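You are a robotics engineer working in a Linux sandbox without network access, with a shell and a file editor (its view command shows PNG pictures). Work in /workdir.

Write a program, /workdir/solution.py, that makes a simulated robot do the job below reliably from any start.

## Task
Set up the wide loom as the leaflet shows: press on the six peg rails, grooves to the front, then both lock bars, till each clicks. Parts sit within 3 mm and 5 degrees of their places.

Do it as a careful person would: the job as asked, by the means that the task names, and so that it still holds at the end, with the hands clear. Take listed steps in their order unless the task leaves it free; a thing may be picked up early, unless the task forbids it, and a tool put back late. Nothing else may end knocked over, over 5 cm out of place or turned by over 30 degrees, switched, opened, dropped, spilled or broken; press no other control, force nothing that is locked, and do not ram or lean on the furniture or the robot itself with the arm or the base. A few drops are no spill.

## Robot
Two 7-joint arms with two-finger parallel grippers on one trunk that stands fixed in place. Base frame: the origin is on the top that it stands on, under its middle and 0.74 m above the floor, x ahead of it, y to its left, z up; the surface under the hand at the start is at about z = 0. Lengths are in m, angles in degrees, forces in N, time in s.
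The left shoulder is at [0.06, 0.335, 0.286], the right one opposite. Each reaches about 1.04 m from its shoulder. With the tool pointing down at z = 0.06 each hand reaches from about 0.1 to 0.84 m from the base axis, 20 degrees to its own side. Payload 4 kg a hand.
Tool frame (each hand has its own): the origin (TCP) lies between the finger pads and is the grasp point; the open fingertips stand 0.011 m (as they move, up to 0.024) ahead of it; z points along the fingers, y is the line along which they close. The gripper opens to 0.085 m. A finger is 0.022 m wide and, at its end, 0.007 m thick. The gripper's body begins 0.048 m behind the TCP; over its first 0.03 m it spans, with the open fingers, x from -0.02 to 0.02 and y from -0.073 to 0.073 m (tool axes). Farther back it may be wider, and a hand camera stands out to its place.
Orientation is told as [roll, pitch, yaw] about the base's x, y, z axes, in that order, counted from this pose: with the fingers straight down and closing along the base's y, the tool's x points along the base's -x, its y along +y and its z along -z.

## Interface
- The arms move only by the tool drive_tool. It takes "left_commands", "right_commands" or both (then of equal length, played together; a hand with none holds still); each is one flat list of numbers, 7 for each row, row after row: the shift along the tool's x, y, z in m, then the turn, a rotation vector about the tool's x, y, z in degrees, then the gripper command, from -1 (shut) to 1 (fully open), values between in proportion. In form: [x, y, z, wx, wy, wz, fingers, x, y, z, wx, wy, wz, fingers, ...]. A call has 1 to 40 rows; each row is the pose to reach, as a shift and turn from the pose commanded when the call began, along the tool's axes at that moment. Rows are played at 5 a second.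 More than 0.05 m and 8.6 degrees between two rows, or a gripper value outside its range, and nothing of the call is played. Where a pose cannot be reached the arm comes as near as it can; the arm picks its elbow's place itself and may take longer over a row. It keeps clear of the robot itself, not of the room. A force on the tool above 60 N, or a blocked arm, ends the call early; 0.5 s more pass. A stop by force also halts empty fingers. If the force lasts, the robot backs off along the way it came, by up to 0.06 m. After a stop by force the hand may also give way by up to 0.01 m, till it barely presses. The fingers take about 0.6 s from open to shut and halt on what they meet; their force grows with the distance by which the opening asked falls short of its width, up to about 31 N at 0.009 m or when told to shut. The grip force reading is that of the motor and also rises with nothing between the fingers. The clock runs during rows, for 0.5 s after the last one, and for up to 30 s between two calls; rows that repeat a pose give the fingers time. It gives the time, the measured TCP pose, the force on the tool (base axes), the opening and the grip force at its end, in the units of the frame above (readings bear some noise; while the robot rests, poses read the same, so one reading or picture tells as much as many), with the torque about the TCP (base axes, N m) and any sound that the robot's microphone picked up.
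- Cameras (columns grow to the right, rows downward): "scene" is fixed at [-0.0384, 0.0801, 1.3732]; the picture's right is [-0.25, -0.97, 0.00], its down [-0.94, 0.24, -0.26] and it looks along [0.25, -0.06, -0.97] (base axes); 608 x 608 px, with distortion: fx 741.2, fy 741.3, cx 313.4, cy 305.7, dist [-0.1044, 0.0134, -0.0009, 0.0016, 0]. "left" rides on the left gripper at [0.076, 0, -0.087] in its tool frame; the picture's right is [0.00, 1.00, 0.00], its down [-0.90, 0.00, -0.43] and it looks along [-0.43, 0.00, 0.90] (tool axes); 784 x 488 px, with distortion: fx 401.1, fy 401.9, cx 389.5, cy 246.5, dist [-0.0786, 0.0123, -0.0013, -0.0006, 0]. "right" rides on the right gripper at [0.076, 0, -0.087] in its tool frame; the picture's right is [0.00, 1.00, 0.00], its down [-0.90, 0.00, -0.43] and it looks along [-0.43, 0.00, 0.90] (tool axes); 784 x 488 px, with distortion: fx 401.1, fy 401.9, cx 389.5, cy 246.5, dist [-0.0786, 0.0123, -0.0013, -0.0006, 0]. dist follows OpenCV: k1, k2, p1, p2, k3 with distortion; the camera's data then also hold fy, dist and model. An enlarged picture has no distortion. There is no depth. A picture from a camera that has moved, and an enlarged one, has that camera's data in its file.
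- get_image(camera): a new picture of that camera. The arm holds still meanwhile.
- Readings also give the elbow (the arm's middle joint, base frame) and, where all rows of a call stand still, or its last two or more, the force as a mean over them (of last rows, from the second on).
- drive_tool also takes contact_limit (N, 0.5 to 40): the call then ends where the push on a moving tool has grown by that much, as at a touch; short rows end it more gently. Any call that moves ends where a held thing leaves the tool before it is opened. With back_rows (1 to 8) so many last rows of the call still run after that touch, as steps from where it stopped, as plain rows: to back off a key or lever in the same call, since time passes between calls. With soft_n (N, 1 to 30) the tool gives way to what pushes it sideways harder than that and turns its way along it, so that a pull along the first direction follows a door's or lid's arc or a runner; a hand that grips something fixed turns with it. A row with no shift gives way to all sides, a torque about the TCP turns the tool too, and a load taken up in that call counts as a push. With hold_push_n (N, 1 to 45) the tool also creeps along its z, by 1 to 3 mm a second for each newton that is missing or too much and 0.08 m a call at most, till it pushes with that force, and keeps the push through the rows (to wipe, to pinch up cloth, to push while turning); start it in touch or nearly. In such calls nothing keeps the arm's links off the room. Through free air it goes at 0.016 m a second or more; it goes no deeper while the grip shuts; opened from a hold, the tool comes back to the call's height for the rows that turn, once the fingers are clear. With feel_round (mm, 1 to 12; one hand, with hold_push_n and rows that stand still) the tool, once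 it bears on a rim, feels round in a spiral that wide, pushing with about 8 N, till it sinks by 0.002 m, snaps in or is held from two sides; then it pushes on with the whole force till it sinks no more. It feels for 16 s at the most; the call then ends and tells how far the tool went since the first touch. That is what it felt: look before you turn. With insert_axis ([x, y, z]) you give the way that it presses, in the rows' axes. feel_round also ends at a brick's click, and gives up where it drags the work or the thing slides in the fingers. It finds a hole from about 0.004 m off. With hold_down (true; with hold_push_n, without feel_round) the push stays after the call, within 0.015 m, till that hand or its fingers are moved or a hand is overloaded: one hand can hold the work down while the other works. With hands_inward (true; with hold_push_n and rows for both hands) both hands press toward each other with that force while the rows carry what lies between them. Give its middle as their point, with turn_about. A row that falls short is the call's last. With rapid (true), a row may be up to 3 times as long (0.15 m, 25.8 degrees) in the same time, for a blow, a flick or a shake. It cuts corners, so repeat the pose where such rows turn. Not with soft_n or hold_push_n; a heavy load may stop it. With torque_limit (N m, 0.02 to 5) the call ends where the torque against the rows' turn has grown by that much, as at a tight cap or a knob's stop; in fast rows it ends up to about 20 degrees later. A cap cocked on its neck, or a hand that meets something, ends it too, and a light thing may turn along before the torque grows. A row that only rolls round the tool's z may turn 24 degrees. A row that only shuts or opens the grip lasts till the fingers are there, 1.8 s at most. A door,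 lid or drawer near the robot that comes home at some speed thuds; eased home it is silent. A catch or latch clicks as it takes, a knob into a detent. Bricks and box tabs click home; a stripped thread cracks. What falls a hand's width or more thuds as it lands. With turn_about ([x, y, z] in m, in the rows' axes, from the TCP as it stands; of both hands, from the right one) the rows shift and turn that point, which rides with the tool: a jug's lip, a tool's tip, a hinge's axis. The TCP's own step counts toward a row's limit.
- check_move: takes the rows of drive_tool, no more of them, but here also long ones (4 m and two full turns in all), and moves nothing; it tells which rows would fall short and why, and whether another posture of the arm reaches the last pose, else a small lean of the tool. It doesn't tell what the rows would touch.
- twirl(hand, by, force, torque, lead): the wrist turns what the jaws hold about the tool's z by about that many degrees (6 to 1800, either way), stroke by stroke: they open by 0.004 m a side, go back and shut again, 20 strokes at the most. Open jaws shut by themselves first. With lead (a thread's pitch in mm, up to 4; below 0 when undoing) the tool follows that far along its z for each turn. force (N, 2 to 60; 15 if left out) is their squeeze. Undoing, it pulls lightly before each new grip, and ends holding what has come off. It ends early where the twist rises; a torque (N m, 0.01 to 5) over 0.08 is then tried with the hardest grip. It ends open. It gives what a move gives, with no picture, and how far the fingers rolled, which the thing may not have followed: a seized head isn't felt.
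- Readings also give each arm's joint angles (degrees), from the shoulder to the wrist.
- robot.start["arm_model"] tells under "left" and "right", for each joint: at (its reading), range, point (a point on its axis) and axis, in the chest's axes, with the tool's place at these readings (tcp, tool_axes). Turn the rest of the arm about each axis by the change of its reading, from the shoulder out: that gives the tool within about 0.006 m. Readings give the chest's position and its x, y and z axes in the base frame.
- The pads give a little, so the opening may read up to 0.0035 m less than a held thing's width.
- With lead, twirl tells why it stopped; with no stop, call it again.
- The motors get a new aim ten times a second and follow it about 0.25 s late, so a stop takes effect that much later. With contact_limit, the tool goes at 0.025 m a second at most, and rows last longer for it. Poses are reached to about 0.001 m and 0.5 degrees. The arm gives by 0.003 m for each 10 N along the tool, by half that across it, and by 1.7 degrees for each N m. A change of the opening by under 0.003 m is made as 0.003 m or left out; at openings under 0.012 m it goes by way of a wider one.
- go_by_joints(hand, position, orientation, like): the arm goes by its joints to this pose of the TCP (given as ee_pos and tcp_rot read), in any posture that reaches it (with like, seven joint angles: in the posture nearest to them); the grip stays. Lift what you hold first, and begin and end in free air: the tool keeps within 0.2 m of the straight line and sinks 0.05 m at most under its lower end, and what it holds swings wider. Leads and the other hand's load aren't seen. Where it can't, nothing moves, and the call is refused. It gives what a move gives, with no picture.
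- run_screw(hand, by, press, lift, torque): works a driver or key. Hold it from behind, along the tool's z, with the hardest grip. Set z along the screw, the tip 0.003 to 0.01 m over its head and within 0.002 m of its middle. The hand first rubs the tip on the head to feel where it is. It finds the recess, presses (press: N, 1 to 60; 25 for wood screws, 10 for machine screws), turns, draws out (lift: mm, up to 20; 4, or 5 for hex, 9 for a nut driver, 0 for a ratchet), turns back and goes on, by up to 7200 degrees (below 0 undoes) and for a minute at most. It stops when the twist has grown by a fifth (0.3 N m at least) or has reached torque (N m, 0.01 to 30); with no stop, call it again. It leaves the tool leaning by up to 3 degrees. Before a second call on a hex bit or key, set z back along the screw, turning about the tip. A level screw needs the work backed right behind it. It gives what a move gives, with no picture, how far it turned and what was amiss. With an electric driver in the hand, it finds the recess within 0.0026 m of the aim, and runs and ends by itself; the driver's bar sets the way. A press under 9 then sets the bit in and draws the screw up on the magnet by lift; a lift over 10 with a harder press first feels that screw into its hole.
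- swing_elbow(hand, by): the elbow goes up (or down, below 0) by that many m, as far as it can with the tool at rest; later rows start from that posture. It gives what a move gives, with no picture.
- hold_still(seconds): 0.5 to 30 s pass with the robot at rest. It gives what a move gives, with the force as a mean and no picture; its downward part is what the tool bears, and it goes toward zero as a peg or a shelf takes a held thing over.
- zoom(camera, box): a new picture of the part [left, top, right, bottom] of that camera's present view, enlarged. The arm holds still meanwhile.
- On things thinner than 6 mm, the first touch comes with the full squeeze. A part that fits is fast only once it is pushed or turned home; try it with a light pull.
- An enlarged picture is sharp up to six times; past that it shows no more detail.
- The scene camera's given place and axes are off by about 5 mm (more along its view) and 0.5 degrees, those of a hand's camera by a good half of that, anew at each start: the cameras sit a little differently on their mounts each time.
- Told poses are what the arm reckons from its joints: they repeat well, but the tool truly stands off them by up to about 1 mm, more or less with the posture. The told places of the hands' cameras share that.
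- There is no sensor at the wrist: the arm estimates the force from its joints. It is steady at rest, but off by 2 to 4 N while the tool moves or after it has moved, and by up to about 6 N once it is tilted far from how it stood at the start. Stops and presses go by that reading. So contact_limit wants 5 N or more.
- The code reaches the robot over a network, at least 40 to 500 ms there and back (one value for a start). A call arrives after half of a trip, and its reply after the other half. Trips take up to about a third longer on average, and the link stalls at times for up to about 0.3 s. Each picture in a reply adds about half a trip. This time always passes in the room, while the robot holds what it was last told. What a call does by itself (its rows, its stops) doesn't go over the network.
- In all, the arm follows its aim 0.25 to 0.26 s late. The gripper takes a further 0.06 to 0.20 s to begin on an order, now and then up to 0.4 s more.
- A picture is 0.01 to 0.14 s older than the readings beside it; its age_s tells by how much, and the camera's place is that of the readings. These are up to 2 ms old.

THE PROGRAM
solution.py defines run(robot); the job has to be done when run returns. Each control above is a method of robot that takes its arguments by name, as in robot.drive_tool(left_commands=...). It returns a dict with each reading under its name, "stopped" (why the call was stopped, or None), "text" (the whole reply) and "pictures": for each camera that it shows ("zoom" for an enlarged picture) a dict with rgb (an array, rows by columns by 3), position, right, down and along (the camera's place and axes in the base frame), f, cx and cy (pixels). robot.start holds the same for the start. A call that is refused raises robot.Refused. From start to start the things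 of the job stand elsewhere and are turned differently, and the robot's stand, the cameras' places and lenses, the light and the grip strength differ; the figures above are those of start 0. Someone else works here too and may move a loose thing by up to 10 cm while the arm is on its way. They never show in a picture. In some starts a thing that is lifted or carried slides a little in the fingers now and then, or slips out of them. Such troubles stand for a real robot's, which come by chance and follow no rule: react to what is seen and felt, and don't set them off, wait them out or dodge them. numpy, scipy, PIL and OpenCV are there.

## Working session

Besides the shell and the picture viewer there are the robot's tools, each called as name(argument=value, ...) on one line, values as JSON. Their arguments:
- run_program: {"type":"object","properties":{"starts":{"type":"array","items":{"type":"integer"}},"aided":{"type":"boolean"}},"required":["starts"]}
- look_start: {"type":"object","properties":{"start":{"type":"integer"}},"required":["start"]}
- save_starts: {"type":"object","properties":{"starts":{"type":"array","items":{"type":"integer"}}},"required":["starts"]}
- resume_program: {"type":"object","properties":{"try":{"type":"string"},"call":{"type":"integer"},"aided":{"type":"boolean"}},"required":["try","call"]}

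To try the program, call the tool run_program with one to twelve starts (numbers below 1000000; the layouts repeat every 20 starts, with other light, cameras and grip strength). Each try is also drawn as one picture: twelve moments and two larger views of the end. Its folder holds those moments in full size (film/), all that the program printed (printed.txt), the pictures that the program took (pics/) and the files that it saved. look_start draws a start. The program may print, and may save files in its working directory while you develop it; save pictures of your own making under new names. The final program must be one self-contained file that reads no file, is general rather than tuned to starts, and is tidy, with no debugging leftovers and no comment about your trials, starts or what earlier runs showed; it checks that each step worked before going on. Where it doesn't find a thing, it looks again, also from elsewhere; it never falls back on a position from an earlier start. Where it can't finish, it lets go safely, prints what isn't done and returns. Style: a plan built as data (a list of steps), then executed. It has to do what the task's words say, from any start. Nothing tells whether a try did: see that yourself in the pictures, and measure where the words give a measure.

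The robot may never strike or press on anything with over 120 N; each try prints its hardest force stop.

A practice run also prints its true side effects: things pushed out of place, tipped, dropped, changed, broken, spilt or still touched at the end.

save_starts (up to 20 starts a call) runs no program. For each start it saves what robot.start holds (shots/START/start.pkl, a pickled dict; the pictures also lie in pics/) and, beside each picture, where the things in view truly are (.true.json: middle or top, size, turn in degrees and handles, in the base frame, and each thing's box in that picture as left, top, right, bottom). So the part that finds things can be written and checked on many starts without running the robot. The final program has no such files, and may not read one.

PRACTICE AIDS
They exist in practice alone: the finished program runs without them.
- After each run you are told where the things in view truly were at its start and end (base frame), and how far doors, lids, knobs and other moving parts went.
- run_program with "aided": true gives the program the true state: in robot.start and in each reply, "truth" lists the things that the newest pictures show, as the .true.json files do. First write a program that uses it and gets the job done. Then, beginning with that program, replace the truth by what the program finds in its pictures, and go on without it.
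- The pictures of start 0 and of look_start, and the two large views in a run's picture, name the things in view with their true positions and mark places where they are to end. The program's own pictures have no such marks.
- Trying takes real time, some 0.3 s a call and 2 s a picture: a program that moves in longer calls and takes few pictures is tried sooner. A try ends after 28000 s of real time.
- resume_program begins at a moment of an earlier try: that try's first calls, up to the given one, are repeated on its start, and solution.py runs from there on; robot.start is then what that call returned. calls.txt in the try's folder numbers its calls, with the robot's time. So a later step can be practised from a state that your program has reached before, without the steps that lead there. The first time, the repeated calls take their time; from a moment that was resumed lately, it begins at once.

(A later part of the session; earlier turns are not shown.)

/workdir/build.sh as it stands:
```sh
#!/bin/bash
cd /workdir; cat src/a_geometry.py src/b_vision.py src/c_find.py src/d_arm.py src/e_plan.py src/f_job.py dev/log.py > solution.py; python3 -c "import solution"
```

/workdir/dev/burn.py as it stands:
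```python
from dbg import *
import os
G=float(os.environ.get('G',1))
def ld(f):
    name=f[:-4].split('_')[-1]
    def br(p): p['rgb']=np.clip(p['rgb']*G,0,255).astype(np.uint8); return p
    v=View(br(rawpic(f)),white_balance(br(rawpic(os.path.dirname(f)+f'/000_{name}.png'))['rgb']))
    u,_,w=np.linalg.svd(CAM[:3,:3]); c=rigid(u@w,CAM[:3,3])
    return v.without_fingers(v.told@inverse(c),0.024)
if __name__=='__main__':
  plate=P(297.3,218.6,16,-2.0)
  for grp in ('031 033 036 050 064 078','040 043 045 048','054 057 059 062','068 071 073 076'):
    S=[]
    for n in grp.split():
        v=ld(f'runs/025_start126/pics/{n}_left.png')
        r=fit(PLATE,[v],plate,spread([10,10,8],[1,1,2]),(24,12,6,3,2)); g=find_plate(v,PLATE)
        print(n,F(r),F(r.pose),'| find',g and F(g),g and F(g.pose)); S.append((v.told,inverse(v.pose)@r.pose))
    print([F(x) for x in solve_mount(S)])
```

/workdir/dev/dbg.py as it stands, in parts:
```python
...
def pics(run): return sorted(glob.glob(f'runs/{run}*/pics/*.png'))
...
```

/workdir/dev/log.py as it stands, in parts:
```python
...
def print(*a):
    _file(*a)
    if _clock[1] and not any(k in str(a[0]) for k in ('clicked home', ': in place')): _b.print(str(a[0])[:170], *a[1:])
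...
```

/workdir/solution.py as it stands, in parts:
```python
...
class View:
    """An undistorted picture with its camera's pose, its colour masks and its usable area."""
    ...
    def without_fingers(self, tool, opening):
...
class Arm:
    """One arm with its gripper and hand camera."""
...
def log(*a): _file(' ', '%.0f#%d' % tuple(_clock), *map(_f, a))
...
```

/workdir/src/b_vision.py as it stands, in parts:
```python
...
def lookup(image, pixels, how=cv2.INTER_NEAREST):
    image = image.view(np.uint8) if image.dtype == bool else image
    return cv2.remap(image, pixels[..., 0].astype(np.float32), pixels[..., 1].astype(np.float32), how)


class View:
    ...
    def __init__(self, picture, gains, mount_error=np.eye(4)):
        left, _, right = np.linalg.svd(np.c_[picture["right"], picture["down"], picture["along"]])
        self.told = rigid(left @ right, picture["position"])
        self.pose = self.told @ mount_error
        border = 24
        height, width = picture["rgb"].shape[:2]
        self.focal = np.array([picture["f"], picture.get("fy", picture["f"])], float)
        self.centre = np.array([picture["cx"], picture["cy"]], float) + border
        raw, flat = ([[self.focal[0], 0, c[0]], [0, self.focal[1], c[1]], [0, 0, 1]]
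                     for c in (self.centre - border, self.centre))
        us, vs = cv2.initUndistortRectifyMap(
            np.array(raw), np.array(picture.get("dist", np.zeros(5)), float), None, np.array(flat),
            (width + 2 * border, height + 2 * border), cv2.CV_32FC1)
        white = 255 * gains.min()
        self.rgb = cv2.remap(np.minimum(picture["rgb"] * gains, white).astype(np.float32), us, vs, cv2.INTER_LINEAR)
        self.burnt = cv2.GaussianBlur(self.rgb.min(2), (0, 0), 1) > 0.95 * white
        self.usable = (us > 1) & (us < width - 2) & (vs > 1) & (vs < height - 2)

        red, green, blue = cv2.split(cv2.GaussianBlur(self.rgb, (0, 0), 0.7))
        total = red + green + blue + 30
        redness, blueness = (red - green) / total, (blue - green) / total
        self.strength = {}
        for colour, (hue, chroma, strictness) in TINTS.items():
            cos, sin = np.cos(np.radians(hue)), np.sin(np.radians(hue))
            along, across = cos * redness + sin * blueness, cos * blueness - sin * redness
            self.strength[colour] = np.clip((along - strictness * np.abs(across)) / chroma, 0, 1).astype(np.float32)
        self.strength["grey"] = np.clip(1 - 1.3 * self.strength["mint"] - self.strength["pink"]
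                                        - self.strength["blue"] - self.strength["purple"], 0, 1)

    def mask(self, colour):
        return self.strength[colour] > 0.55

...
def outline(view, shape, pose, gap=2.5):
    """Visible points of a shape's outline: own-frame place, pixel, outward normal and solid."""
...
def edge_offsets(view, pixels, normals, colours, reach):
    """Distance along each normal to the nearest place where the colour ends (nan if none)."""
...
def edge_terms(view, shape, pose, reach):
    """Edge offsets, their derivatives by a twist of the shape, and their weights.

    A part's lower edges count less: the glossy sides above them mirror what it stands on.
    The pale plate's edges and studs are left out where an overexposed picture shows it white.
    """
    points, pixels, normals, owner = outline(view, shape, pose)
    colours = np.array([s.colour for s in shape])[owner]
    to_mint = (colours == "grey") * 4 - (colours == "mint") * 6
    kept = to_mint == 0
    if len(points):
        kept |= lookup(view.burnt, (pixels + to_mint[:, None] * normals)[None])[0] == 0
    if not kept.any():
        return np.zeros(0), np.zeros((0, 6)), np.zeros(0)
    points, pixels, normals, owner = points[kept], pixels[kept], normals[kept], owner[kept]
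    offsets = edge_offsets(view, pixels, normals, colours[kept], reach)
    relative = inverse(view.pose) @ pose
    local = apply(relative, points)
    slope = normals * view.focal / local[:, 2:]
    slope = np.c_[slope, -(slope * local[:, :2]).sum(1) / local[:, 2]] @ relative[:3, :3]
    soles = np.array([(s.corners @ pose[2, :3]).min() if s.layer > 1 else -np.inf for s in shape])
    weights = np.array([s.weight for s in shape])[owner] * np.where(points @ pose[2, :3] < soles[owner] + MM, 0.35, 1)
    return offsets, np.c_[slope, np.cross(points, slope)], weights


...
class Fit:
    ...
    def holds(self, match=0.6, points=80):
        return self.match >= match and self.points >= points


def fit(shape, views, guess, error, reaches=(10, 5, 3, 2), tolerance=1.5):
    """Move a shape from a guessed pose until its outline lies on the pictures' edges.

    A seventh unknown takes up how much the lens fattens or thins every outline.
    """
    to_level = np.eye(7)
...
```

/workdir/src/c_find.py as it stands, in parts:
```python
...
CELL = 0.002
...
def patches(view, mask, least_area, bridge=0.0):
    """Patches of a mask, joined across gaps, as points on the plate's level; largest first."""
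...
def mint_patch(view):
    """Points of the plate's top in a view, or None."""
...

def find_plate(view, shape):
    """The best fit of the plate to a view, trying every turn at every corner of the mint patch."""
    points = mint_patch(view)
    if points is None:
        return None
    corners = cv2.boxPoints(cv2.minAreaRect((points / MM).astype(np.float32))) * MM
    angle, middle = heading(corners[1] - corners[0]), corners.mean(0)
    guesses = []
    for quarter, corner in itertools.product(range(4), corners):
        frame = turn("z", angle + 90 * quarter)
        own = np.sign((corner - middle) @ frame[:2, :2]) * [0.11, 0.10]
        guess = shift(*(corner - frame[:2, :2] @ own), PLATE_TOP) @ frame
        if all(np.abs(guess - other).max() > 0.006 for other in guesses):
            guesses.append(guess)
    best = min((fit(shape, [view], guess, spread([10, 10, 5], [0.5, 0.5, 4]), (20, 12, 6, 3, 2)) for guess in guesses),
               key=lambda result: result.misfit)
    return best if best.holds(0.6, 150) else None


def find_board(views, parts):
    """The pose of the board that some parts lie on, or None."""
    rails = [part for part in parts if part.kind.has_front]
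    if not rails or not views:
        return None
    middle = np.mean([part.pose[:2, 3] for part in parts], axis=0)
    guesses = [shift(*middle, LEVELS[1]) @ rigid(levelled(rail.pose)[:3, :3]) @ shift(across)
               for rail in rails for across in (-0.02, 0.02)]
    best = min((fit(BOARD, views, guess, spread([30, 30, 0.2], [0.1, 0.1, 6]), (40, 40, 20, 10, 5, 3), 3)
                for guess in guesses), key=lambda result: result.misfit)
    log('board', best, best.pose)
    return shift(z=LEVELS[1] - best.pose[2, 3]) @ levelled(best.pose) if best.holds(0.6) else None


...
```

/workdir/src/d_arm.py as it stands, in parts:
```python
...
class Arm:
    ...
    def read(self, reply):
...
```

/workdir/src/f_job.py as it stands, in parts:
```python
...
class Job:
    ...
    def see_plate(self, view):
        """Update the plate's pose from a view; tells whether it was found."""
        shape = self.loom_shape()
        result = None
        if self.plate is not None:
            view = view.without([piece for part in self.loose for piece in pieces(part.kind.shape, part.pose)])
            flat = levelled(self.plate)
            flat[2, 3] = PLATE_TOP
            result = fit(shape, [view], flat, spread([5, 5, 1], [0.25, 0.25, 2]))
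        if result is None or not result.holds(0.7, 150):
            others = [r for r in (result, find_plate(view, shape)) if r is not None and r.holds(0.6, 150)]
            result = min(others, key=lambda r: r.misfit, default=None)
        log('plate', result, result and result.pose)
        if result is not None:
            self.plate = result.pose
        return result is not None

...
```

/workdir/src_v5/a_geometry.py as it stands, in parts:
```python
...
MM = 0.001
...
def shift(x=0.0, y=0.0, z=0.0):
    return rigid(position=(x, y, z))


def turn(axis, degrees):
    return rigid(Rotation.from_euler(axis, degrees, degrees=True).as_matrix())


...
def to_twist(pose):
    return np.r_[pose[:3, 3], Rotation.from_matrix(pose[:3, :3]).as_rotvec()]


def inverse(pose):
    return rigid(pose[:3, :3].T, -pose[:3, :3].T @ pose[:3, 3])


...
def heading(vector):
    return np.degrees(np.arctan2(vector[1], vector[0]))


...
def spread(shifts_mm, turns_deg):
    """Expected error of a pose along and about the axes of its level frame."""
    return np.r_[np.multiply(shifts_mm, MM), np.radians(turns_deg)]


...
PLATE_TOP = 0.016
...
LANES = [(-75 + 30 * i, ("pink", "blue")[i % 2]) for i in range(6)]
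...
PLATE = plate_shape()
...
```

View /workdir/v/a.png

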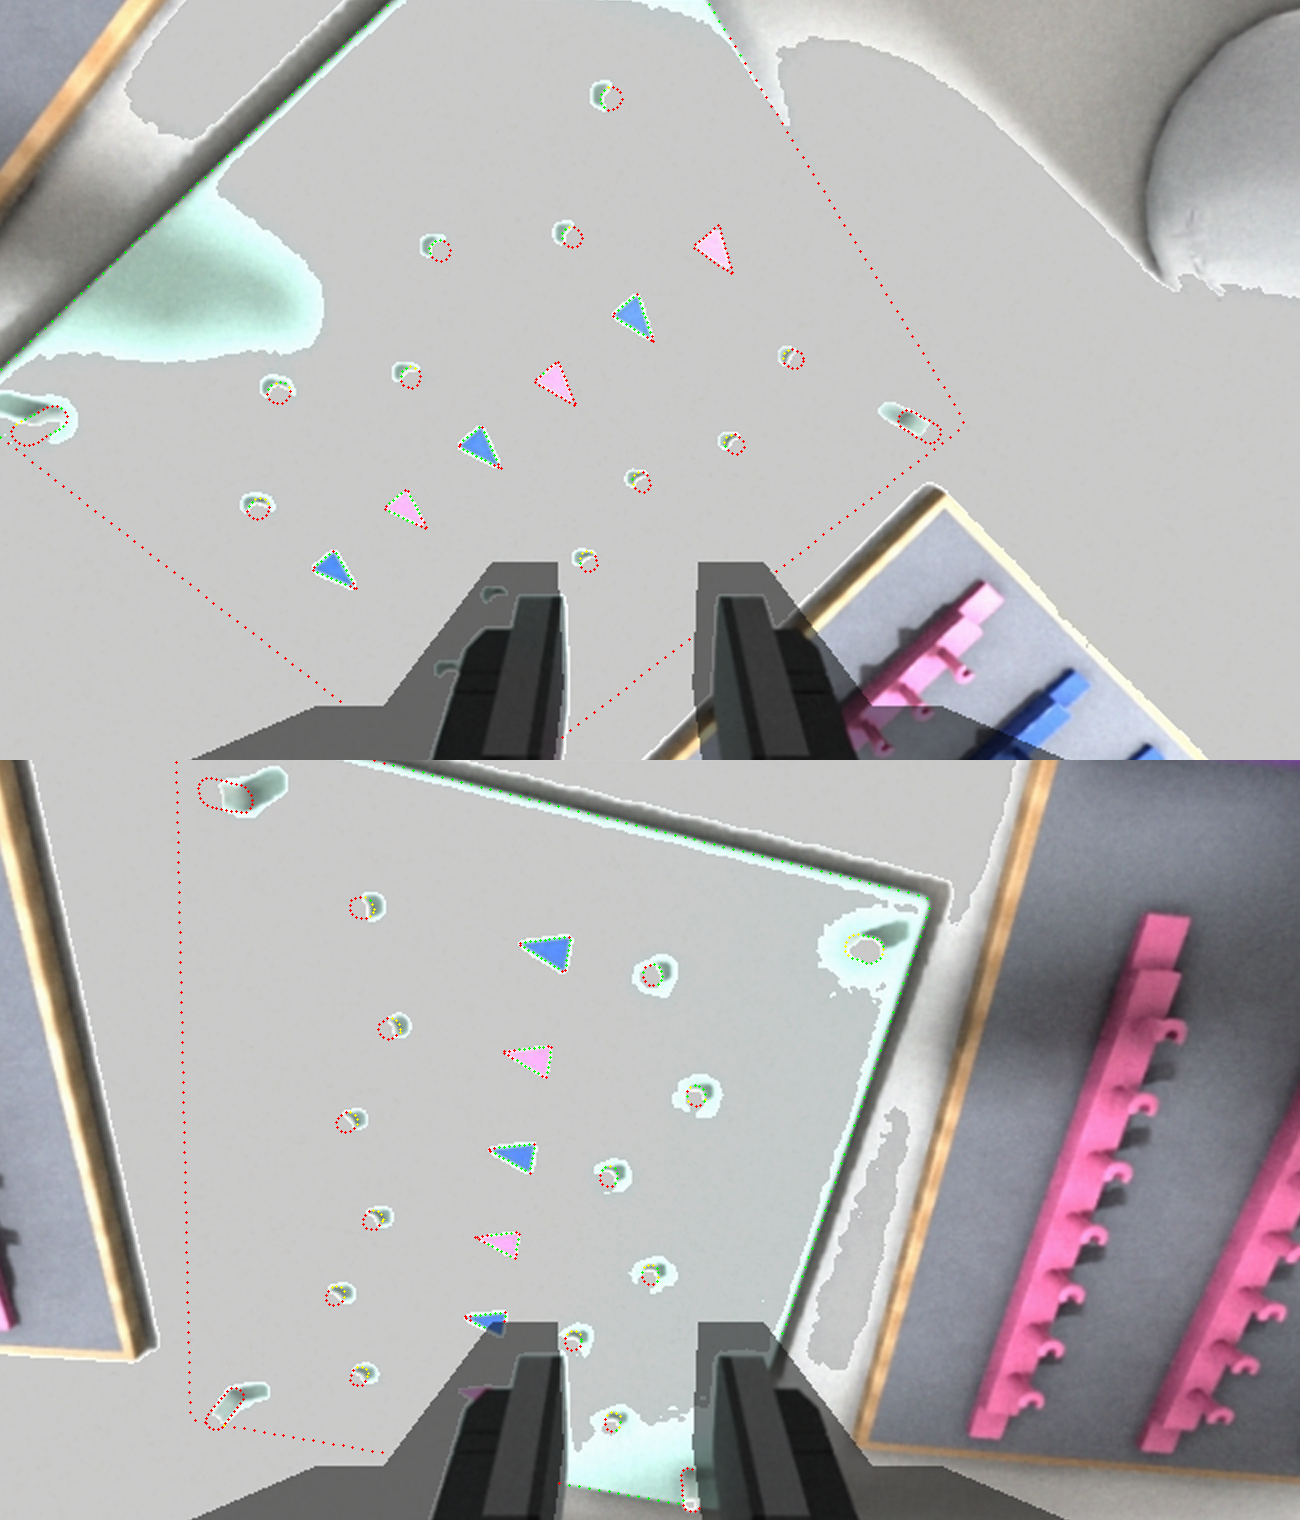

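```bash
cd /workdir && cp src_v5/b_vision.py /tmp/b_old.py && python3 - <<'EOF'
def sub(path, a, b, n=1):
    s = open(path).read(); assert s.count(a) == n, (path, a, s.count(a)); open(path, 'w').write(s.replace(a, b))
B,C,D,P,J = ['src/'+n for n in ('b_vision.py','c_find.py','d_arm.py','e_plan.py','f_job.py')]
sub(B, '''        self.burnt = cv2.GaussianBlur(self.rgb.min(2), (0, 0), 1) > 0.95 * white
''', '''        self.glare = cv2.dilate(cv2.GaussianBlur(self.rgb.min(2), (0, 0), 1), np.ones((7, 7))) > 0.95 * white
''')
sub(B, '''        total = red + green + blue + 30
''', '''        red = np.where(red > 0.98 * white, np.maximum(red, green + 2.7 * (blue - green)), red)   # overexposed pink
        total = red + green + blue + 30
''')
sub(B, '''    The pale plate's edges and studs are left out where an overexposed picture shows it white.
    """
    points, pixels, normals, owner = outline(view, shape, pose)
    colours = np.array([s.colour for s in shape])[owner]
    to_mint = (colours == "grey") * 4 - (colours == "mint") * 6
    kept = to_mint == 0
    if len(points):
        kept |= lookup(view.burnt, (pixels + to_mint[:, None] * normals)[None])[0] == 0
    if not kept.any():
        return np.zeros(0), np.zeros((0, 6)), np.zeros(0)
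    points, pixels, normals, owner = points[kept], pixels[kept], normals[kept], owner[kept]
    offsets = edge_offsets(view, pixels, normals, colours[kept], reach)
''', '''    A pale edge that is missing does not count at all where the picture is overexposed.
    """
    points, pixels, normals, owner = outline(view, shape, pose)
    if not len(points):
        return np.zeros(0), np.zeros((0, 6)), np.zeros(0)
    colours = np.array([s.colour for s in shape])[owner]
    offsets = edge_offsets(view, pixels, normals, colours, reach)
    kept = np.isfinite(offsets) | ~np.isin(colours, ("mint", "grey")) | (lookup(view.glare, pixels[None])[0] == 0)
    points, normals, owner, offsets = points[kept], normals[kept], owner[kept], offsets[kept]
''')
s = open(C).read()
a = s.index('def find_plate'); b = s.index('def find_board')
s = s[:a] + '''def corner_guesses(view):
    """Poses of the plate in every turn at every corner of the mint patch."""
    points, guesses = mint_patch(view), []
    if points is None:
        return guesses
    corners = cv2.boxPoints(cv2.minAreaRect((points / MM).astype(np.float32))) * MM
    angle, middle = heading(corners[1] - corners[0]), corners.mean(0)
    for quarter, corner in itertools.product(range(4), corners):
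        frame = turn("z", angle + 90 * quarter)
        own = np.sign((corner - middle) @ frame[:2, :2]) * [0.11, 0.10]
        guess = shift(*(corner - frame[:2, :2] @ own), PLATE_TOP) @ frame
        if all(np.abs(guess - other).max() > 0.006 for other in guesses):
            guesses.append(guess)
    return guesses


def arrow_guesses(view):
    """Poses of the plate that put two neighbouring blue arrows on two small blue spots."""
    spots = [points.mean(0) for points in patches(view, view.mask("blue"), 2e-5) if len(points) * CELL ** 2 < 1e-4]
    lanes = [x * MM for x, colour in LANES if colour == "blue"]
    return [shift(*first, PLATE_TOP) @ turn("z", heading(second - first)) @ shift(-left, MM)
            for first, second in itertools.permutations(spots[:8], 2) for left, right in zip(lanes, lanes[1:])
            if abs(np.linalg.norm(second - first) - (right - left)) < 0.004]


def find_plate(view, shape):
    """The best fit of the plate to a view, wherever it lies; None if there is none."""
    results = [fit(shape, [view], guess, spread([10, 10, 5], [0.5, 0.5, 4]), (20, 12, 6, 3, 2))
               for guess in corner_guesses(view) + arrow_guesses(view)]
    return min((result for result in results if result.holds(0.6, 150)), key=lambda result: result.misfit, default=None)


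''' + s[b:]
open(C,'w').write(s)
EOF
./build.sh; time python3 dev/burn.py; G=1.12 python3 dev/burn.py
```

```text
031 [m0.78 q0.64 n334] <301.8 218.3 20.3|y-2.0 p0.1 r-0.2> | find [m0.78 q0.64 n335] <301.8 218.3 20.2|y-2.0 p0.1 r-0.2>
033 [m0.75 q0.68 n272] <301.8 218.6 20.3|y-2.0 p0.3 r-0.1> | find [m0.74 q0.69 n273] <301.8 218.6 20.1|y-2.0 p0.1 r-0.0>
036 [m0.80 q0.56 n430] <301.6 218.6 20.2|y-1.9 p0.2 r-0.2> | find [m0.81 q0.57 n431] <301.6 218.6 20.1|y-2.0 p0.1 r-0.1>
050 [m0.81 q0.56 n414] <301.9 218.3 20.6|y-2.0 p0.2 r-0.2> | find [m0.81 q0.57 n413] <301.9 218.3 20.5|y-2.0 p0.1 r-0.1>
064 [m0.80 q0.59 n398] <301.4 218.4 20.0|y-2.0 p0.2 r-0.2> | find [m0.80 q0.59 n398] <301.4 218.4 20.0|y-2.0 p0.1 r-0.1>
078 [m0.83 q0.50 n442] <301.7 218.3 20.4|y-2.0 p0.3 r-0.2> | find [m0.83 q0.52 n445] <301.7 218.3 20.3|y-2.0 p0.1 r-0.1>
['<1.2 -2.3 4.1|y0.0 p-0.3 r-0.1>', '<301.3 217.5 16.0|y-2.0 p0.0 r0.0>', '0.0003819']
040 [m0.80 q0.62 n407] <298.3 220.4 20.8|y-2.0 p0.2 r-0.1> | find [m0.80 q0.62 n408] <298.3 220.5 20.7|y-2.0 p0.1 r-0.1>
043 [m0.77 q0.65 n486] <297.7 218.4 20.5|y-2.0 p0.1 r0.0> | find [m0.77 q0.66 n485] <297.7 218.4 20.4|y-2.0 p0.1 r0.0>
045 [m0.76 q0.66 n421] <299.9 217.3 20.4|y-2.0 p0.2 r-0.0> | find [m0.75 q0.67 n421] <299.8 217.3 20.4|y-2.0 p0.1 r-0.0>
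048 [m0.78 q0.67 n315] <301.9 219.0 20.4|y-2.0 p-0.0 r-0.2> | find [m0.78 q0.68 n315] <301.9 219.0 20.4|y-2.0 p-0.0 r-0.2>
['<-1.7 -1.6 4.2|y0.1 p0.0 r-0.1>', '<299.3 219.5 16.0|y-2.1 p0.0 r0.0>', '0.0006104']
054 [m0.84 q0.54 n405] <297.9 220.4 20.6|y-2.0 p0.2 r-0.0> | find [m0.84 q0.54 n406] <297.9 220.4 20.6|y-2.0 p0.1 r-0.0>
057 [m0.78 q0.62 n514] <297.5 218.4 20.5|y-2.0 p0.1 r0.0> | find [m0.78 q0.62 n515] <297.5 218.4 20.5|y-2.0 p0.1 r0.0>
059 [m0.74 q0.72 n357] <299.8 217.3 20.9|y-2.0 p0.1 r-0.1> | find [m0.74 q0.72 n357] <299.8 217.3 20.8|y-2.0 p0.0 r-0.0>
062 [m0.83 q0.54 n477] <301.9 219.1 20.0|y-2.0 p0.1 r-0.2> | find [m0.83 q0.54 n476] <302.0 219.1 20.0|y-2.0 p0.1 r-0.1>
['<-2.0 -1.7 4.2|y0.0 p0.0 r-0.0>', '<299.1 219.6 16.0|y-2.1 p0.0 r0.0>', '0.0008192']
068 [m0.73 q0.86 n291] <298.1 220.4 20.8|y-2.0 p-0.0 r-0.1> | find [m0.73 q0.86 n291] <298.1 220.4 20.8|y-2.0 p-0.0 r-0.1>
071 [m0.79 q0.58 n519] <297.5 218.4 20.6|y-2.0 p0.1 r0.0> | find [m0.80 q0.57 n518] <297.5 218.4 20.6|y-2.0 p0.1 r0.0>
073 [m0.75 q0.69 n370] <299.5 217.2 20.7|y-2.0 p0.1 r-0.1> | find [m0.75 q0.69 n369] <299.5 217.2 20.6|y-2.0 p0.1 r-0.0>
076 [m0.78 q0.65 n377] <301.8 219.0 20.1|y-2.0 p-0.0 r-0.2> | find [m0.78 q0.64 n379] <301.8 219.0 20.1|y-2.0 p-0.0 r-0.2>
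['<-1.9 -1.8 4.2|y0.1 p0.0 r-0.0>', '<299.1 219.5 16.0|y-2.1 p0.0 r0.0>', '0.0005989']
031 [m0.81 q0.70 n303] <301.8 218.3 20.4|y-2.0 p0.0 r-0.3> | find [m0.81 q0.69 n302] <301.8 218.3 20.3|y-2.0 p-0.0 r-0.2>
033 [m0.77 q0.71 n224] <302.0 218.7 20.8|y-2.0 p-0.1 r-0.5> | find [m0.77 q0.70 n224] <301.8 218.6 20.3|y-2.0 p-0.0 r-0.1>
036 [m0.82 q0.56 n338] <301.6 218.6 20.2|y-1.9 p0.1 r-0.2> | find [m0.82 q0.56 n340] <301.6 218.6 20.1|y-2.0 p0.1 r-0.2>
050 [m0.83 q0.55 n327] <301.9 218.3 20.6|y-2.0 p0.1 r-0.2> | find [m0.83 q0.55 n326] <301.9 218.3 20.6|y-2.0 p0.1 r-0.2>
064 [m0.84 q0.54 n318] <301.4 218.4 20.1|y-2.0 p0.1 r-0.2> | find [m0.84 q0.54 n318] <301.4 218.4 20.0|y-2.0 p0.0 r-0.2>
078 [m0.85 q0.49 n358] <301.7 218.3 20.4|y-2.0 p0.3 r-0.2> | find [m0.85 q0.51 n359] <301.7 218.3 20.3|y-2.0 p0.1 r-0.2>
['<0.5 -2.1 4.5|y-0.2 p-0.2 r-0.1>', '<300.4 217.8 16.0|y-1.8 p0.0 r0.0>', '0.001156']
040 [m0.84 q0.63 n309] <298.3 220.4 20.8|y-2.0 p-0.1 r-0.1> | find [m0.84 q0.63 n309] <298.3 220.4 20.8|y-2.0 p-0.0 r-0.1>
043 [m0.80 q0.72 n418] <297.7 218.4 20.5|y-2.0 p0.1 r-0.0> | find [m0.80 q0.72 n418] <297.7 218.4 20.5|y-2.0 p0.0 r0.0>
045 [m0.81 q0.59 n343] <299.9 217.3 20.5|y-2.0 p0.1 r-0.1> | find [m0.80 q0.61 n343] <299.9 217.3 20.5|y-2.0 p0.0 r-0.1>
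048 [m0.81 q0.81 n268] <301.9 219.0 20.4|y-2.0 p-0.1 r-0.2> | find [m0.81 q0.80 n267] <301.9 219.0 20.4|y-2.0 p-0.1 r-0.2>
['<-1.9 -1.8 4.2|y0.0 p0.0 r-0.0>', '<299.3 219.5 16.0|y-2.0 p0.0 r0.0>', '0.000767']
054 [m0.83 q0.63 n311] <297.9 220.4 20.6|y-2.0 p-0.1 r-0.1> | find [m0.83 q0.63 n311] <297.9 220.4 20.6|y-2.0 p-0.0 r-0.1>
057 [m0.82 q0.62 n434] <297.6 218.4 20.6|y-2.0 p0.1 r-0.0> | find [m0.82 q0.62 n434] <297.6 218.4 20.6|y-2.0 p0.0 r0.0>
059 [m0.78 q0.75 n316] <299.8 217.3 21.0|y-2.0 p0.0 r-0.2> | find [m0.78 q0.75 n316] <299.8 217.3 20.9|y-2.0 p-0.0 r-0.1>
062 [m0.85 q0.56 n314] <301.9 219.1 19.9|y-2.0 p-0.1 r-0.2> | find [m0.85 q0.55 n314] <302.0 219.1 19.9|y-2.0 p-0.1 r-0.2>
['<-2.1 -1.8 4.2|y-0.0 p-0.0 r-0.0>', '<299.1 219.6 16.0|y-2.0 p0.0 r0.0>', '0.0008467']
068 [m0.69 q1.14 n262] <298.1 220.3 20.9|y-2.0 p-0.1 r-0.0> | find [m0.69 q1.13 n262] <298.1 220.3 20.9|y-2.0 p-0.0 r-0.0>
071 [m0.82 q0.62 n428] <297.5 218.4 20.7|y-2.0 p0.0 r-0.0> | find [m0.82 q0.62 n429] <297.5 218.4 20.7|y-2.0 p0.0 r-0.0>
073 [m0.79 q0.74 n320] <299.5 217.2 20.8|y-2.0 p0.0 r-0.2> | find [m0.79 q0.73 n321] <299.5 217.2 20.7|y-2.0 p-0.0 r-0.1>
076 [m0.83 q0.69 n289] <301.8 219.0 20.1|y-2.0 p-0.2 r-0.2> | find [m0.83 q0.68 n290] <301.8 219.0 20.1|y-2.0 p-0.1 r-0.1>
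['<-1.9 -1.9 4.2|y0.0 p-0.0 r-0.0>', '<299.1 219.4 16.0|y-2.1 p0.0 r0.0>', '0.0007496']
real	0m10.131s
user	0m10.224s
sys	0m0.120s
```

```bash
cd /workdir && cat > dev/burn3.py <<'EOF'
import burn
from burn import *
T={101:(228,22,-93),103:(274,19,-96),110:(213,77,-85),115:(371,173,97),117:(260,-24,167),126:(297,219,-2)}
for mode in ('normal','bright'):
  ok=none=bad=0
  for s,(x,y,a) in T.items():
    fs=[f for f in pics(f'025_start{s}') if 'scene' not in f and '000_' not in f][:16]
    for f in fs:
        im=cv2.imread(f); burn.G=1 if mode=='normal' else max(1,300/np.percentile(im[:300].mean(2),70))
        v=ld(f); g=find_plate(v,PLATE)
        if g is None:
            none+=1; r=fit(PLATE,[v],P(x,y,16,a),spread([10,10,8],[1,1,2]),(24,12,6,3,2))
            if r.points>200: print(mode,f,'none',F(r))
            continue
        d=to_twist(inverse(P(x,y,16,a))@g.pose)
        if np.linalg.norm(d[:3])>.012 or np.abs(d[3:]).max()>.03: bad+=1; print(mode,f,'BAD',F(g),F(g.pose))
        else: ok+=1
  print(mode,ok,none,bad)
EOF
python3 dev/burn3.py & (sleep 1; SOL=sol_v5 python3 dev/burn3.py | grep -v none > /tmp/old.txt); wait; echo OLD; cat /tmp/old.txt
```

```text
normal runs/025_start101/pics/050_left.png none [m0.59 q1.03 n322]
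normal 85 11 0
bright runs/025_start101/pics/023_right.png none [m0.70 q0.95 n353]
bright runs/025_start101/pics/040_left.png BAD [m0.84 q0.44 n317] <223.6 -37.2 17.8|y-93.6 p-0.1 r-0.0>
bright runs/025_start103/pics/023_right.png none [m0.71 q0.89 n346]
bright runs/025_start103/pics/041_left.png BAD [m0.86 q0.39 n342] <265.2 -43.9 19.9|y-96.4 p-0.0 r-0.2>
bright runs/025_start110/pics/043_left.png BAD [m0.86 q0.40 n301] <220.5 15.0 14.0|y-84.3 p-0.0 r-0.2>
bright runs/025_start115/pics/010_right.png none [m0.58 q1.27 n381]
bright runs/025_start115/pics/022_right.png none [m0.54 q1.37 n246]
bright runs/025_start115/pics/038_left.png none [m0.72 q1.02 n419]
bright runs/025_start115/pics/048_left.png none [m0.60 q1.11 n224]
bright runs/025_start117/pics/013_right.png none [m0.75 q0.89 n400]
bright runs/025_start117/pics/025_right.png none [m0.64 q1.12 n329]
bright runs/025_start117/pics/049_left.png none [m0.78 q0.67 n219]
bright runs/025_start117/pics/059_right.png none [m0.61 q1.28 n253]
bright runs/025_start126/pics/022_right.png none [m0.40 q1.63 n288]
bright runs/025_start126/pics/033_left.png none [m0.74 q0.87 n203]
bright runs/025_start126/pics/043_left.png none [m0.79 q0.85 n405]
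bright 66 27 3
OLD
normal 79 17 0
bright 30 66 0
```

```bash
cd /workdir && python3 - <<'EOF'
def sub(path, a, b, n=1):
    s = open(path).read(); assert s.count(a) == n, (path, a, s.count(a)); open(path, 'w').write(s.replace(a, b))
B,C,D,P,J = ['src/'+n for n in ('b_vision.py','c_find.py','d_arm.py','e_plan.py','f_job.py')]
sub(B, '''        return self.match >= match and self.points >= points
''', '''        return self.match >= match and self.points >= points


def best_supported(fits):
    """Of some fits of the plate, the one with the most outline in its favour; None if none holds."""
    return max((result for result in fits if result is not None and result.holds(0.6, 150)),
               key=lambda result: result.points * (result.match - 0.5), default=None)
''')
sub(C, '''    results = [fit(shape, [view], guess, spread([10, 10, 5], [0.5, 0.5, 4]), (20, 12, 6, 3, 2))
               for guess in corner_guesses(view) + arrow_guesses(view)]
    return min((result for result in results if result.holds(0.6, 150)), key=lambda result: result.misfit, default=None)
''', '''    return best_supported(fit(shape, [view], guess, spread([10, 10, 5], [0.5, 0.5, 4]), (20, 12, 6, 3, 2))
                          for guess in corner_guesses(view) + arrow_guesses(view))
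''')
sub(J, '''            others = [r for r in (result, find_plate(view, shape)) if r is not None and r.holds(0.6, 150)]
            result = min(others, key=lambda r: r.misfit, default=None)
''', '''            result = best_supported([result, find_plate(view, shape)])
''')
EOF
./build.sh; python3 dev/burn3.py; python3 dev/pics.py 025_start101 023,040,050 3 0.55
```

```text
normal runs/025_start101/pics/050_left.png none [m0.59 q1.03 n322]
normal 85 11 0
bright runs/025_start101/pics/023_right.png none [m0.70 q0.95 n353]
bright runs/025_start103/pics/023_right.png none [m0.71 q0.89 n346]
bright runs/025_start115/pics/010_right.png none [m0.58 q1.27 n381]
bright runs/025_start115/pics/022_right.png none [m0.54 q1.37 n246]
bright runs/025_start115/pics/038_left.png none [m0.72 q1.02 n419]
bright runs/025_start115/pics/048_left.png none [m0.60 q1.11 n224]
bright runs/025_start117/pics/013_right.png none [m0.75 q0.89 n400]
bright runs/025_start117/pics/025_right.png none [m0.64 q1.12 n329]
bright runs/025_start117/pics/049_left.png none [m0.78 q0.67 n219]
bright runs/025_start117/pics/059_right.png none [m0.61 q1.28 n253]
bright runs/025_start126/pics/022_right.png none [m0.40 q1.63 n288]
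bright runs/025_start126/pics/033_left.png none [m0.74 q0.87 n203]
bright runs/025_start126/pics/043_left.png none [m0.79 q0.85 n405]
bright 69 27 0
```

```bash
cd /workdir && cat > dev/bright.py <<'EOF'

_LEVEL = {'left': 320, 'right': 320}
_gain = {}
_look = Arm.look
def _lk(self):
    picture = dict(self.robot.get_image(camera=self.name)["pictures"][self.name])
    if self.name not in _gain:
        _gain[self.name] = _LEVEL[self.name] / np.percentile(picture['rgb'][:300].mean(2), 70)
        log('gain', self.name, float(_gain[self.name]))
    g = _gain[self.name]
    picture['rgb'] = np.clip(picture['rgb'] * g + np.random.normal(0, 2.0 * (g < 1), picture['rgb'].shape), 0, 255).astype(np.uint8)
    return View(picture, self.gains, self.mount_error).without_fingers(self.pose, self.opening)
Arm.look = _lk
EOF
./build.sh; cat dev/bright.py >> solution.py; python3 -c "import solution"
```

```text
(no output)
```

run_program(starts=[3,12,16])

```text
start 3: the program ran to its end; ended at 774 s after 385 calls; force stops 0; side effects: none; picture: runs/027_start3/film.png
truly, at the start (base frame, m): wide loom plate middle [0.274, 0.019, 0.017], turned -96.0 degrees; pink peg rail middle [0.267, 0.208, 0.019], turned -88.0 degrees; blue peg rail middle [0.263, 0.338, 0.019], turned -88.0 degrees; pink peg rail middle [0.274, -0.25, 0.019], turned -90.0 degrees; blue peg rail middle [0.265, 0.273, 0.019], turned -88.0 degrees; pink peg rail middle [0.274, -0.185, 0.019], turned -90.0 degrees; blue peg rail middle [0.274, -0.315, 0.019], turned -90.0 degrees; purple lock bar middle [0.398, 0.277, 0.021], turned -88.0 degrees; purple lock bar middle [0.407, -0.25, 0.021], turned -90.0 degrees; wide loom leaflet middle [0.557, 0.062, 0.133], turned -90.0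 degrees; left rail board middle [0.293, 0.274, 0.004], turned -88.0 degrees; right rail board middle [0.302, -0.25, 0.004], turned -90.0 degrees
truly, at the end (base frame, m): wide loom plate middle [0.274, 0.019, 0.017], turned -96.0 degrees; pink peg rail middle [0.282, 0.094, 0.027], turned -96.0 degrees; blue peg rail middle [0.263, 0.338, 0.019], turned -88.0 degrees; pink peg rail middle [0.269, -0.026, 0.027], turned -97.0 degrees; blue peg rail middle [0.265, 0.273, 0.019], turned -88.0 degrees; pink peg rail middle [0.276, 0.034, 0.027], turned -96.0 degrees; blue peg rail middle [0.274, -0.315, 0.019], turned -90.0 degrees; purple lock bar middle [0.398, 0.277, 0.021], turned -88.0 degrees; purple lock bar middle [0.407, -0.25, 0.021], turned -90.0 degrees; yellow tie-dyed t-shirt middle [0.256, 0.571, 0.034], its own corners (two of the hem, then the upper outer ends) [[0.335, 0.579, 0.002], [0.264, 0.568, 0.001], [0.207, 0.669, 0.001], [0.31, 0.495, 0.001]], the middle of its top edge [0.168, 0.595, 0.008], 20% lying open; right rail board middle [0.302, -0.25, 0.004], turned -90.0 degrees
press on the blue rail in lane 2: a blue part is no longer where it was
press on the blue rail in lane 2: a blue part is no longer where it was
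press on the blue rail in lane 2: a blue part is no longer where it was
press on the blue rail in lane 2: a blue part is no longer where it was
press on the blue rail in lane 2: a blue part is no longer where it was
press on the blue rail in lane 2: a blue part is no longer where it was
press on the blue rail in lane 2: a blue part is no longer where it was
press on the blue rail in lane 2: a blue part is no longer where it was
press on the blue rail in lane 2: a blue part is no longer where it was
press on the blue rail in lane 2: a blue part is no longer where it was
press on the blue rail in lane 2: a blue part is no longer where it was
press on the blue rail in lane 2: a blue part is no longer where it was
Not done: press on the blue rail in lane 2; press on the blue rail in lane 4; press on the blue rail in lane 6; make sure that the rails hold; press on the front lock bar
cpu 114.3 elbow [-0.3639, 0.5359]

start 12: the program ran to its end; ended at 386 s after 209 calls; force stops 0; side effects: none; picture: runs/027_start12/film.png
truly, at the start (base frame, m): wide loom plate middle [0.305, 0.073, 0.017], turned -84.0 degrees; pink peg rail middle [0.337, 0.3, 0.014], turned 91.0 degrees; pink peg rail middle [0.339, -0.221, 0.019], turned -87.0 degrees; blue peg rail middle [0.307, 0.343, 0.019], turned -84.0 degrees; pink peg rail middle [0.335, -0.156, 0.019], turned -87.0 degrees; blue peg rail middle [0.341, -0.256, 0.014], turned -85.0 degrees; purple lock bar middle [0.439, 0.357, 0.021], turned -84.0 degrees; purple lock bar middle [0.472, -0.213, 0.021], turned -87.0 degrees; right rail board middle [0.367, -0.219, 0.004], turned -87.0 degrees; left rail board middle [0.335, 0.346, 0.004], turned -84.0 degrees; wide loom leaflet middle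 [0.62, 0.075, 0.133], turned -90.0 degrees; yellow tie-dyed t-shirt middle [0.306, 0.621, 0.034], its own corners (two of the hem, then the upper outer ends) [[0.385, 0.629, 0.002], [0.314, 0.618, 0.001], [0.257, 0.719, 0.001], [0.36, 0.545, 0.001]], the middle of its top edge [0.218, 0.645, 0.008], 20% lying open
truly, at the end (base frame, m): wide loom plate middle [0.305, 0.073, 0.017], turned -84.0 degrees; pink peg rail middle [0.307, 0.391, 0.014], turned 96.0 degrees; blue peg rail middle [0.3, 0.409, 0.019], turned -84.0 degrees; pink peg rail middle [0.339, -0.221, 0.019], turned -87.0 degrees; blue peg rail middle [0.307, 0.343, 0.019], turned -84.0 degrees; pink peg rail middle [0.335, -0.156, 0.019], turned -87.0 degrees; blue peg rail middle [0.341, -0.256, 0.014], turned -85.0 degrees; purple lock bar middle [0.439, 0.357, 0.021], turned -84.0 degrees; purple lock bar middle [0.472, -0.213, 0.021], turned -87.0 degrees; yellow tie-dyed t-shirt middle [0.306, 0.621, 0.034], its own corners (two of the hem, then the upper outer ends) [[0.385, 0.629, 0.002], [0.314, 0.618, 0.001], [0.257, 0.719, 0.001], [0.36, 0.545, 0.001]], the middle of its top edge [0.218, 0.645, 0.008], 20% lying open; right rail board middle [0.367, -0.219, 0.004], turned -87.0 degrees; left rail board middle [0.335, 0.346, 0.004], turned -84.0 degrees
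press on the pink rail in lane 1: a pink part is no longer where it was
standing up a pink part
press on the pink rail in lane 1: a pink part is no longer where it was
press on the pink rail in lane 1: a pink part is no longer where it was
press on the pink rail in lane 1: a pink part is no longer where it was
press on the pink rail in lane 1: a pink part is no longer where it was
press on the pink rail in lane 1: a pink part is no longer where it was
press on the pink rail in lane 1: a pink part is no longer where it was
press on the pink rail in lane 1: a pink part is no longer where it was
press on the pink rail in lane 1: a pink part is no longer where it was
press on the pink rail in lane 1: a pink part is no longer where it was
press on the pink rail in lane 1: a pink part is no longer where it was
press on the pink rail in lane 1: a pink part is no longer where it was
Not done: press on the pink rail in lane 1; press on the pink rail in lane 3; press on the pink rail in lane 5; press on the blue rail in lane 2; press on the blue rail i
cpu 52.9 elbow [-0.3738, 0.4311]

start 16: the program ran to its end; ended at 686 s after 301 calls; force stops 0; side effects: none; picture: runs/027_start16/film.png
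truly, at the start (base frame, m): wide loom plate middle [0.326, 0.162, 0.017], turned -179.0 degrees; pink peg rail middle [0.291, 0.37, 0.019], turned -93.0 degrees; blue peg rail middle [0.299, 0.499, 0.019], turned -93.0 degrees; pink peg rail middle [0.332, -0.128, 0.019], turned -81.0 degrees; blue peg rail middle [0.295, 0.434, 0.019], turned -93.0 degrees; pink peg rail middle [0.322, -0.064, 0.019], turned -81.0 degrees; blue peg rail middle [0.341, -0.192, 0.019], turned -81.0 degrees; purple lock bar middle [0.428, 0.427, 0.021], turned -93.0 degrees; purple lock bar middle [0.463, -0.108, 0.021], turned -81.0 degrees; left rail board middle [0.323, 0.433, 0.004], turned -93.0 degrees; right rail board middle [0.359, -0.124, 0.004], turned -81.0 degrees; yellow tie-dyed t-shirt middle [0.306, 0.721, 0.034], its own corners (two of the hem, then the upper outer ends) [[0.385, 0.729, 0.002], [0.314, 0.718, 0.001], [0.257, 0.819, 0.001], [0.36, 0.645, 0.001]], the middle of its top edge [0.218, 0.745, 0.008], 20% lying open; wide loom leaflet middle [0.596, 0.237, 0.133], turned -93.0 degrees
truly, at the end (base frame, m): wide loom plate middle [0.326, 0.162, 0.017], turned -179.0 degrees; pink peg rail middle [0.341, 0.162, 0.027], turned -179.0 degrees; blue peg rail middle [0.371, 0.163, 0.027], turned -179.0 degrees; pink peg rail middle [0.401, 0.164, 0.027], turned -179.0 degrees; blue peg rail middle [0.311, 0.162, 0.027], turned -179.0 degrees; pink peg rail middle [0.281, 0.161, 0.027], turned -179.0 degrees; blue peg rail middle [0.251, 0.16, 0.027], turned -179.0 degrees; purple lock bar middle [0.324, 0.245, 0.033], turned -179.0 degrees; purple lock bar middle [0.328, 0.079, 0.033], turned -179.0 degrees; yellow tie-dyed t-shirt middle [0.306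, 0.721, 0.034], its own corners (two of the hem, then the upper outer ends) [[0.385, 0.729, 0.002], [0.314, 0.718, 0.001], [0.257, 0.819, 0.001], [0.36, 0.645, 0.001]], the middle of its top edge [0.218, 0.745, 0.008], 20% lying open; right rail board middle [0.359, -0.124, 0.004], turned -81.0 degrees; left rail board middle [0.323, 0.433, 0.004], turned -93.0 degrees
press on the back lock bar: the purple part slipped out of the fingers
The loom is set up.
cpu 26.7 elbow [-0.3411, 0.5399]
```

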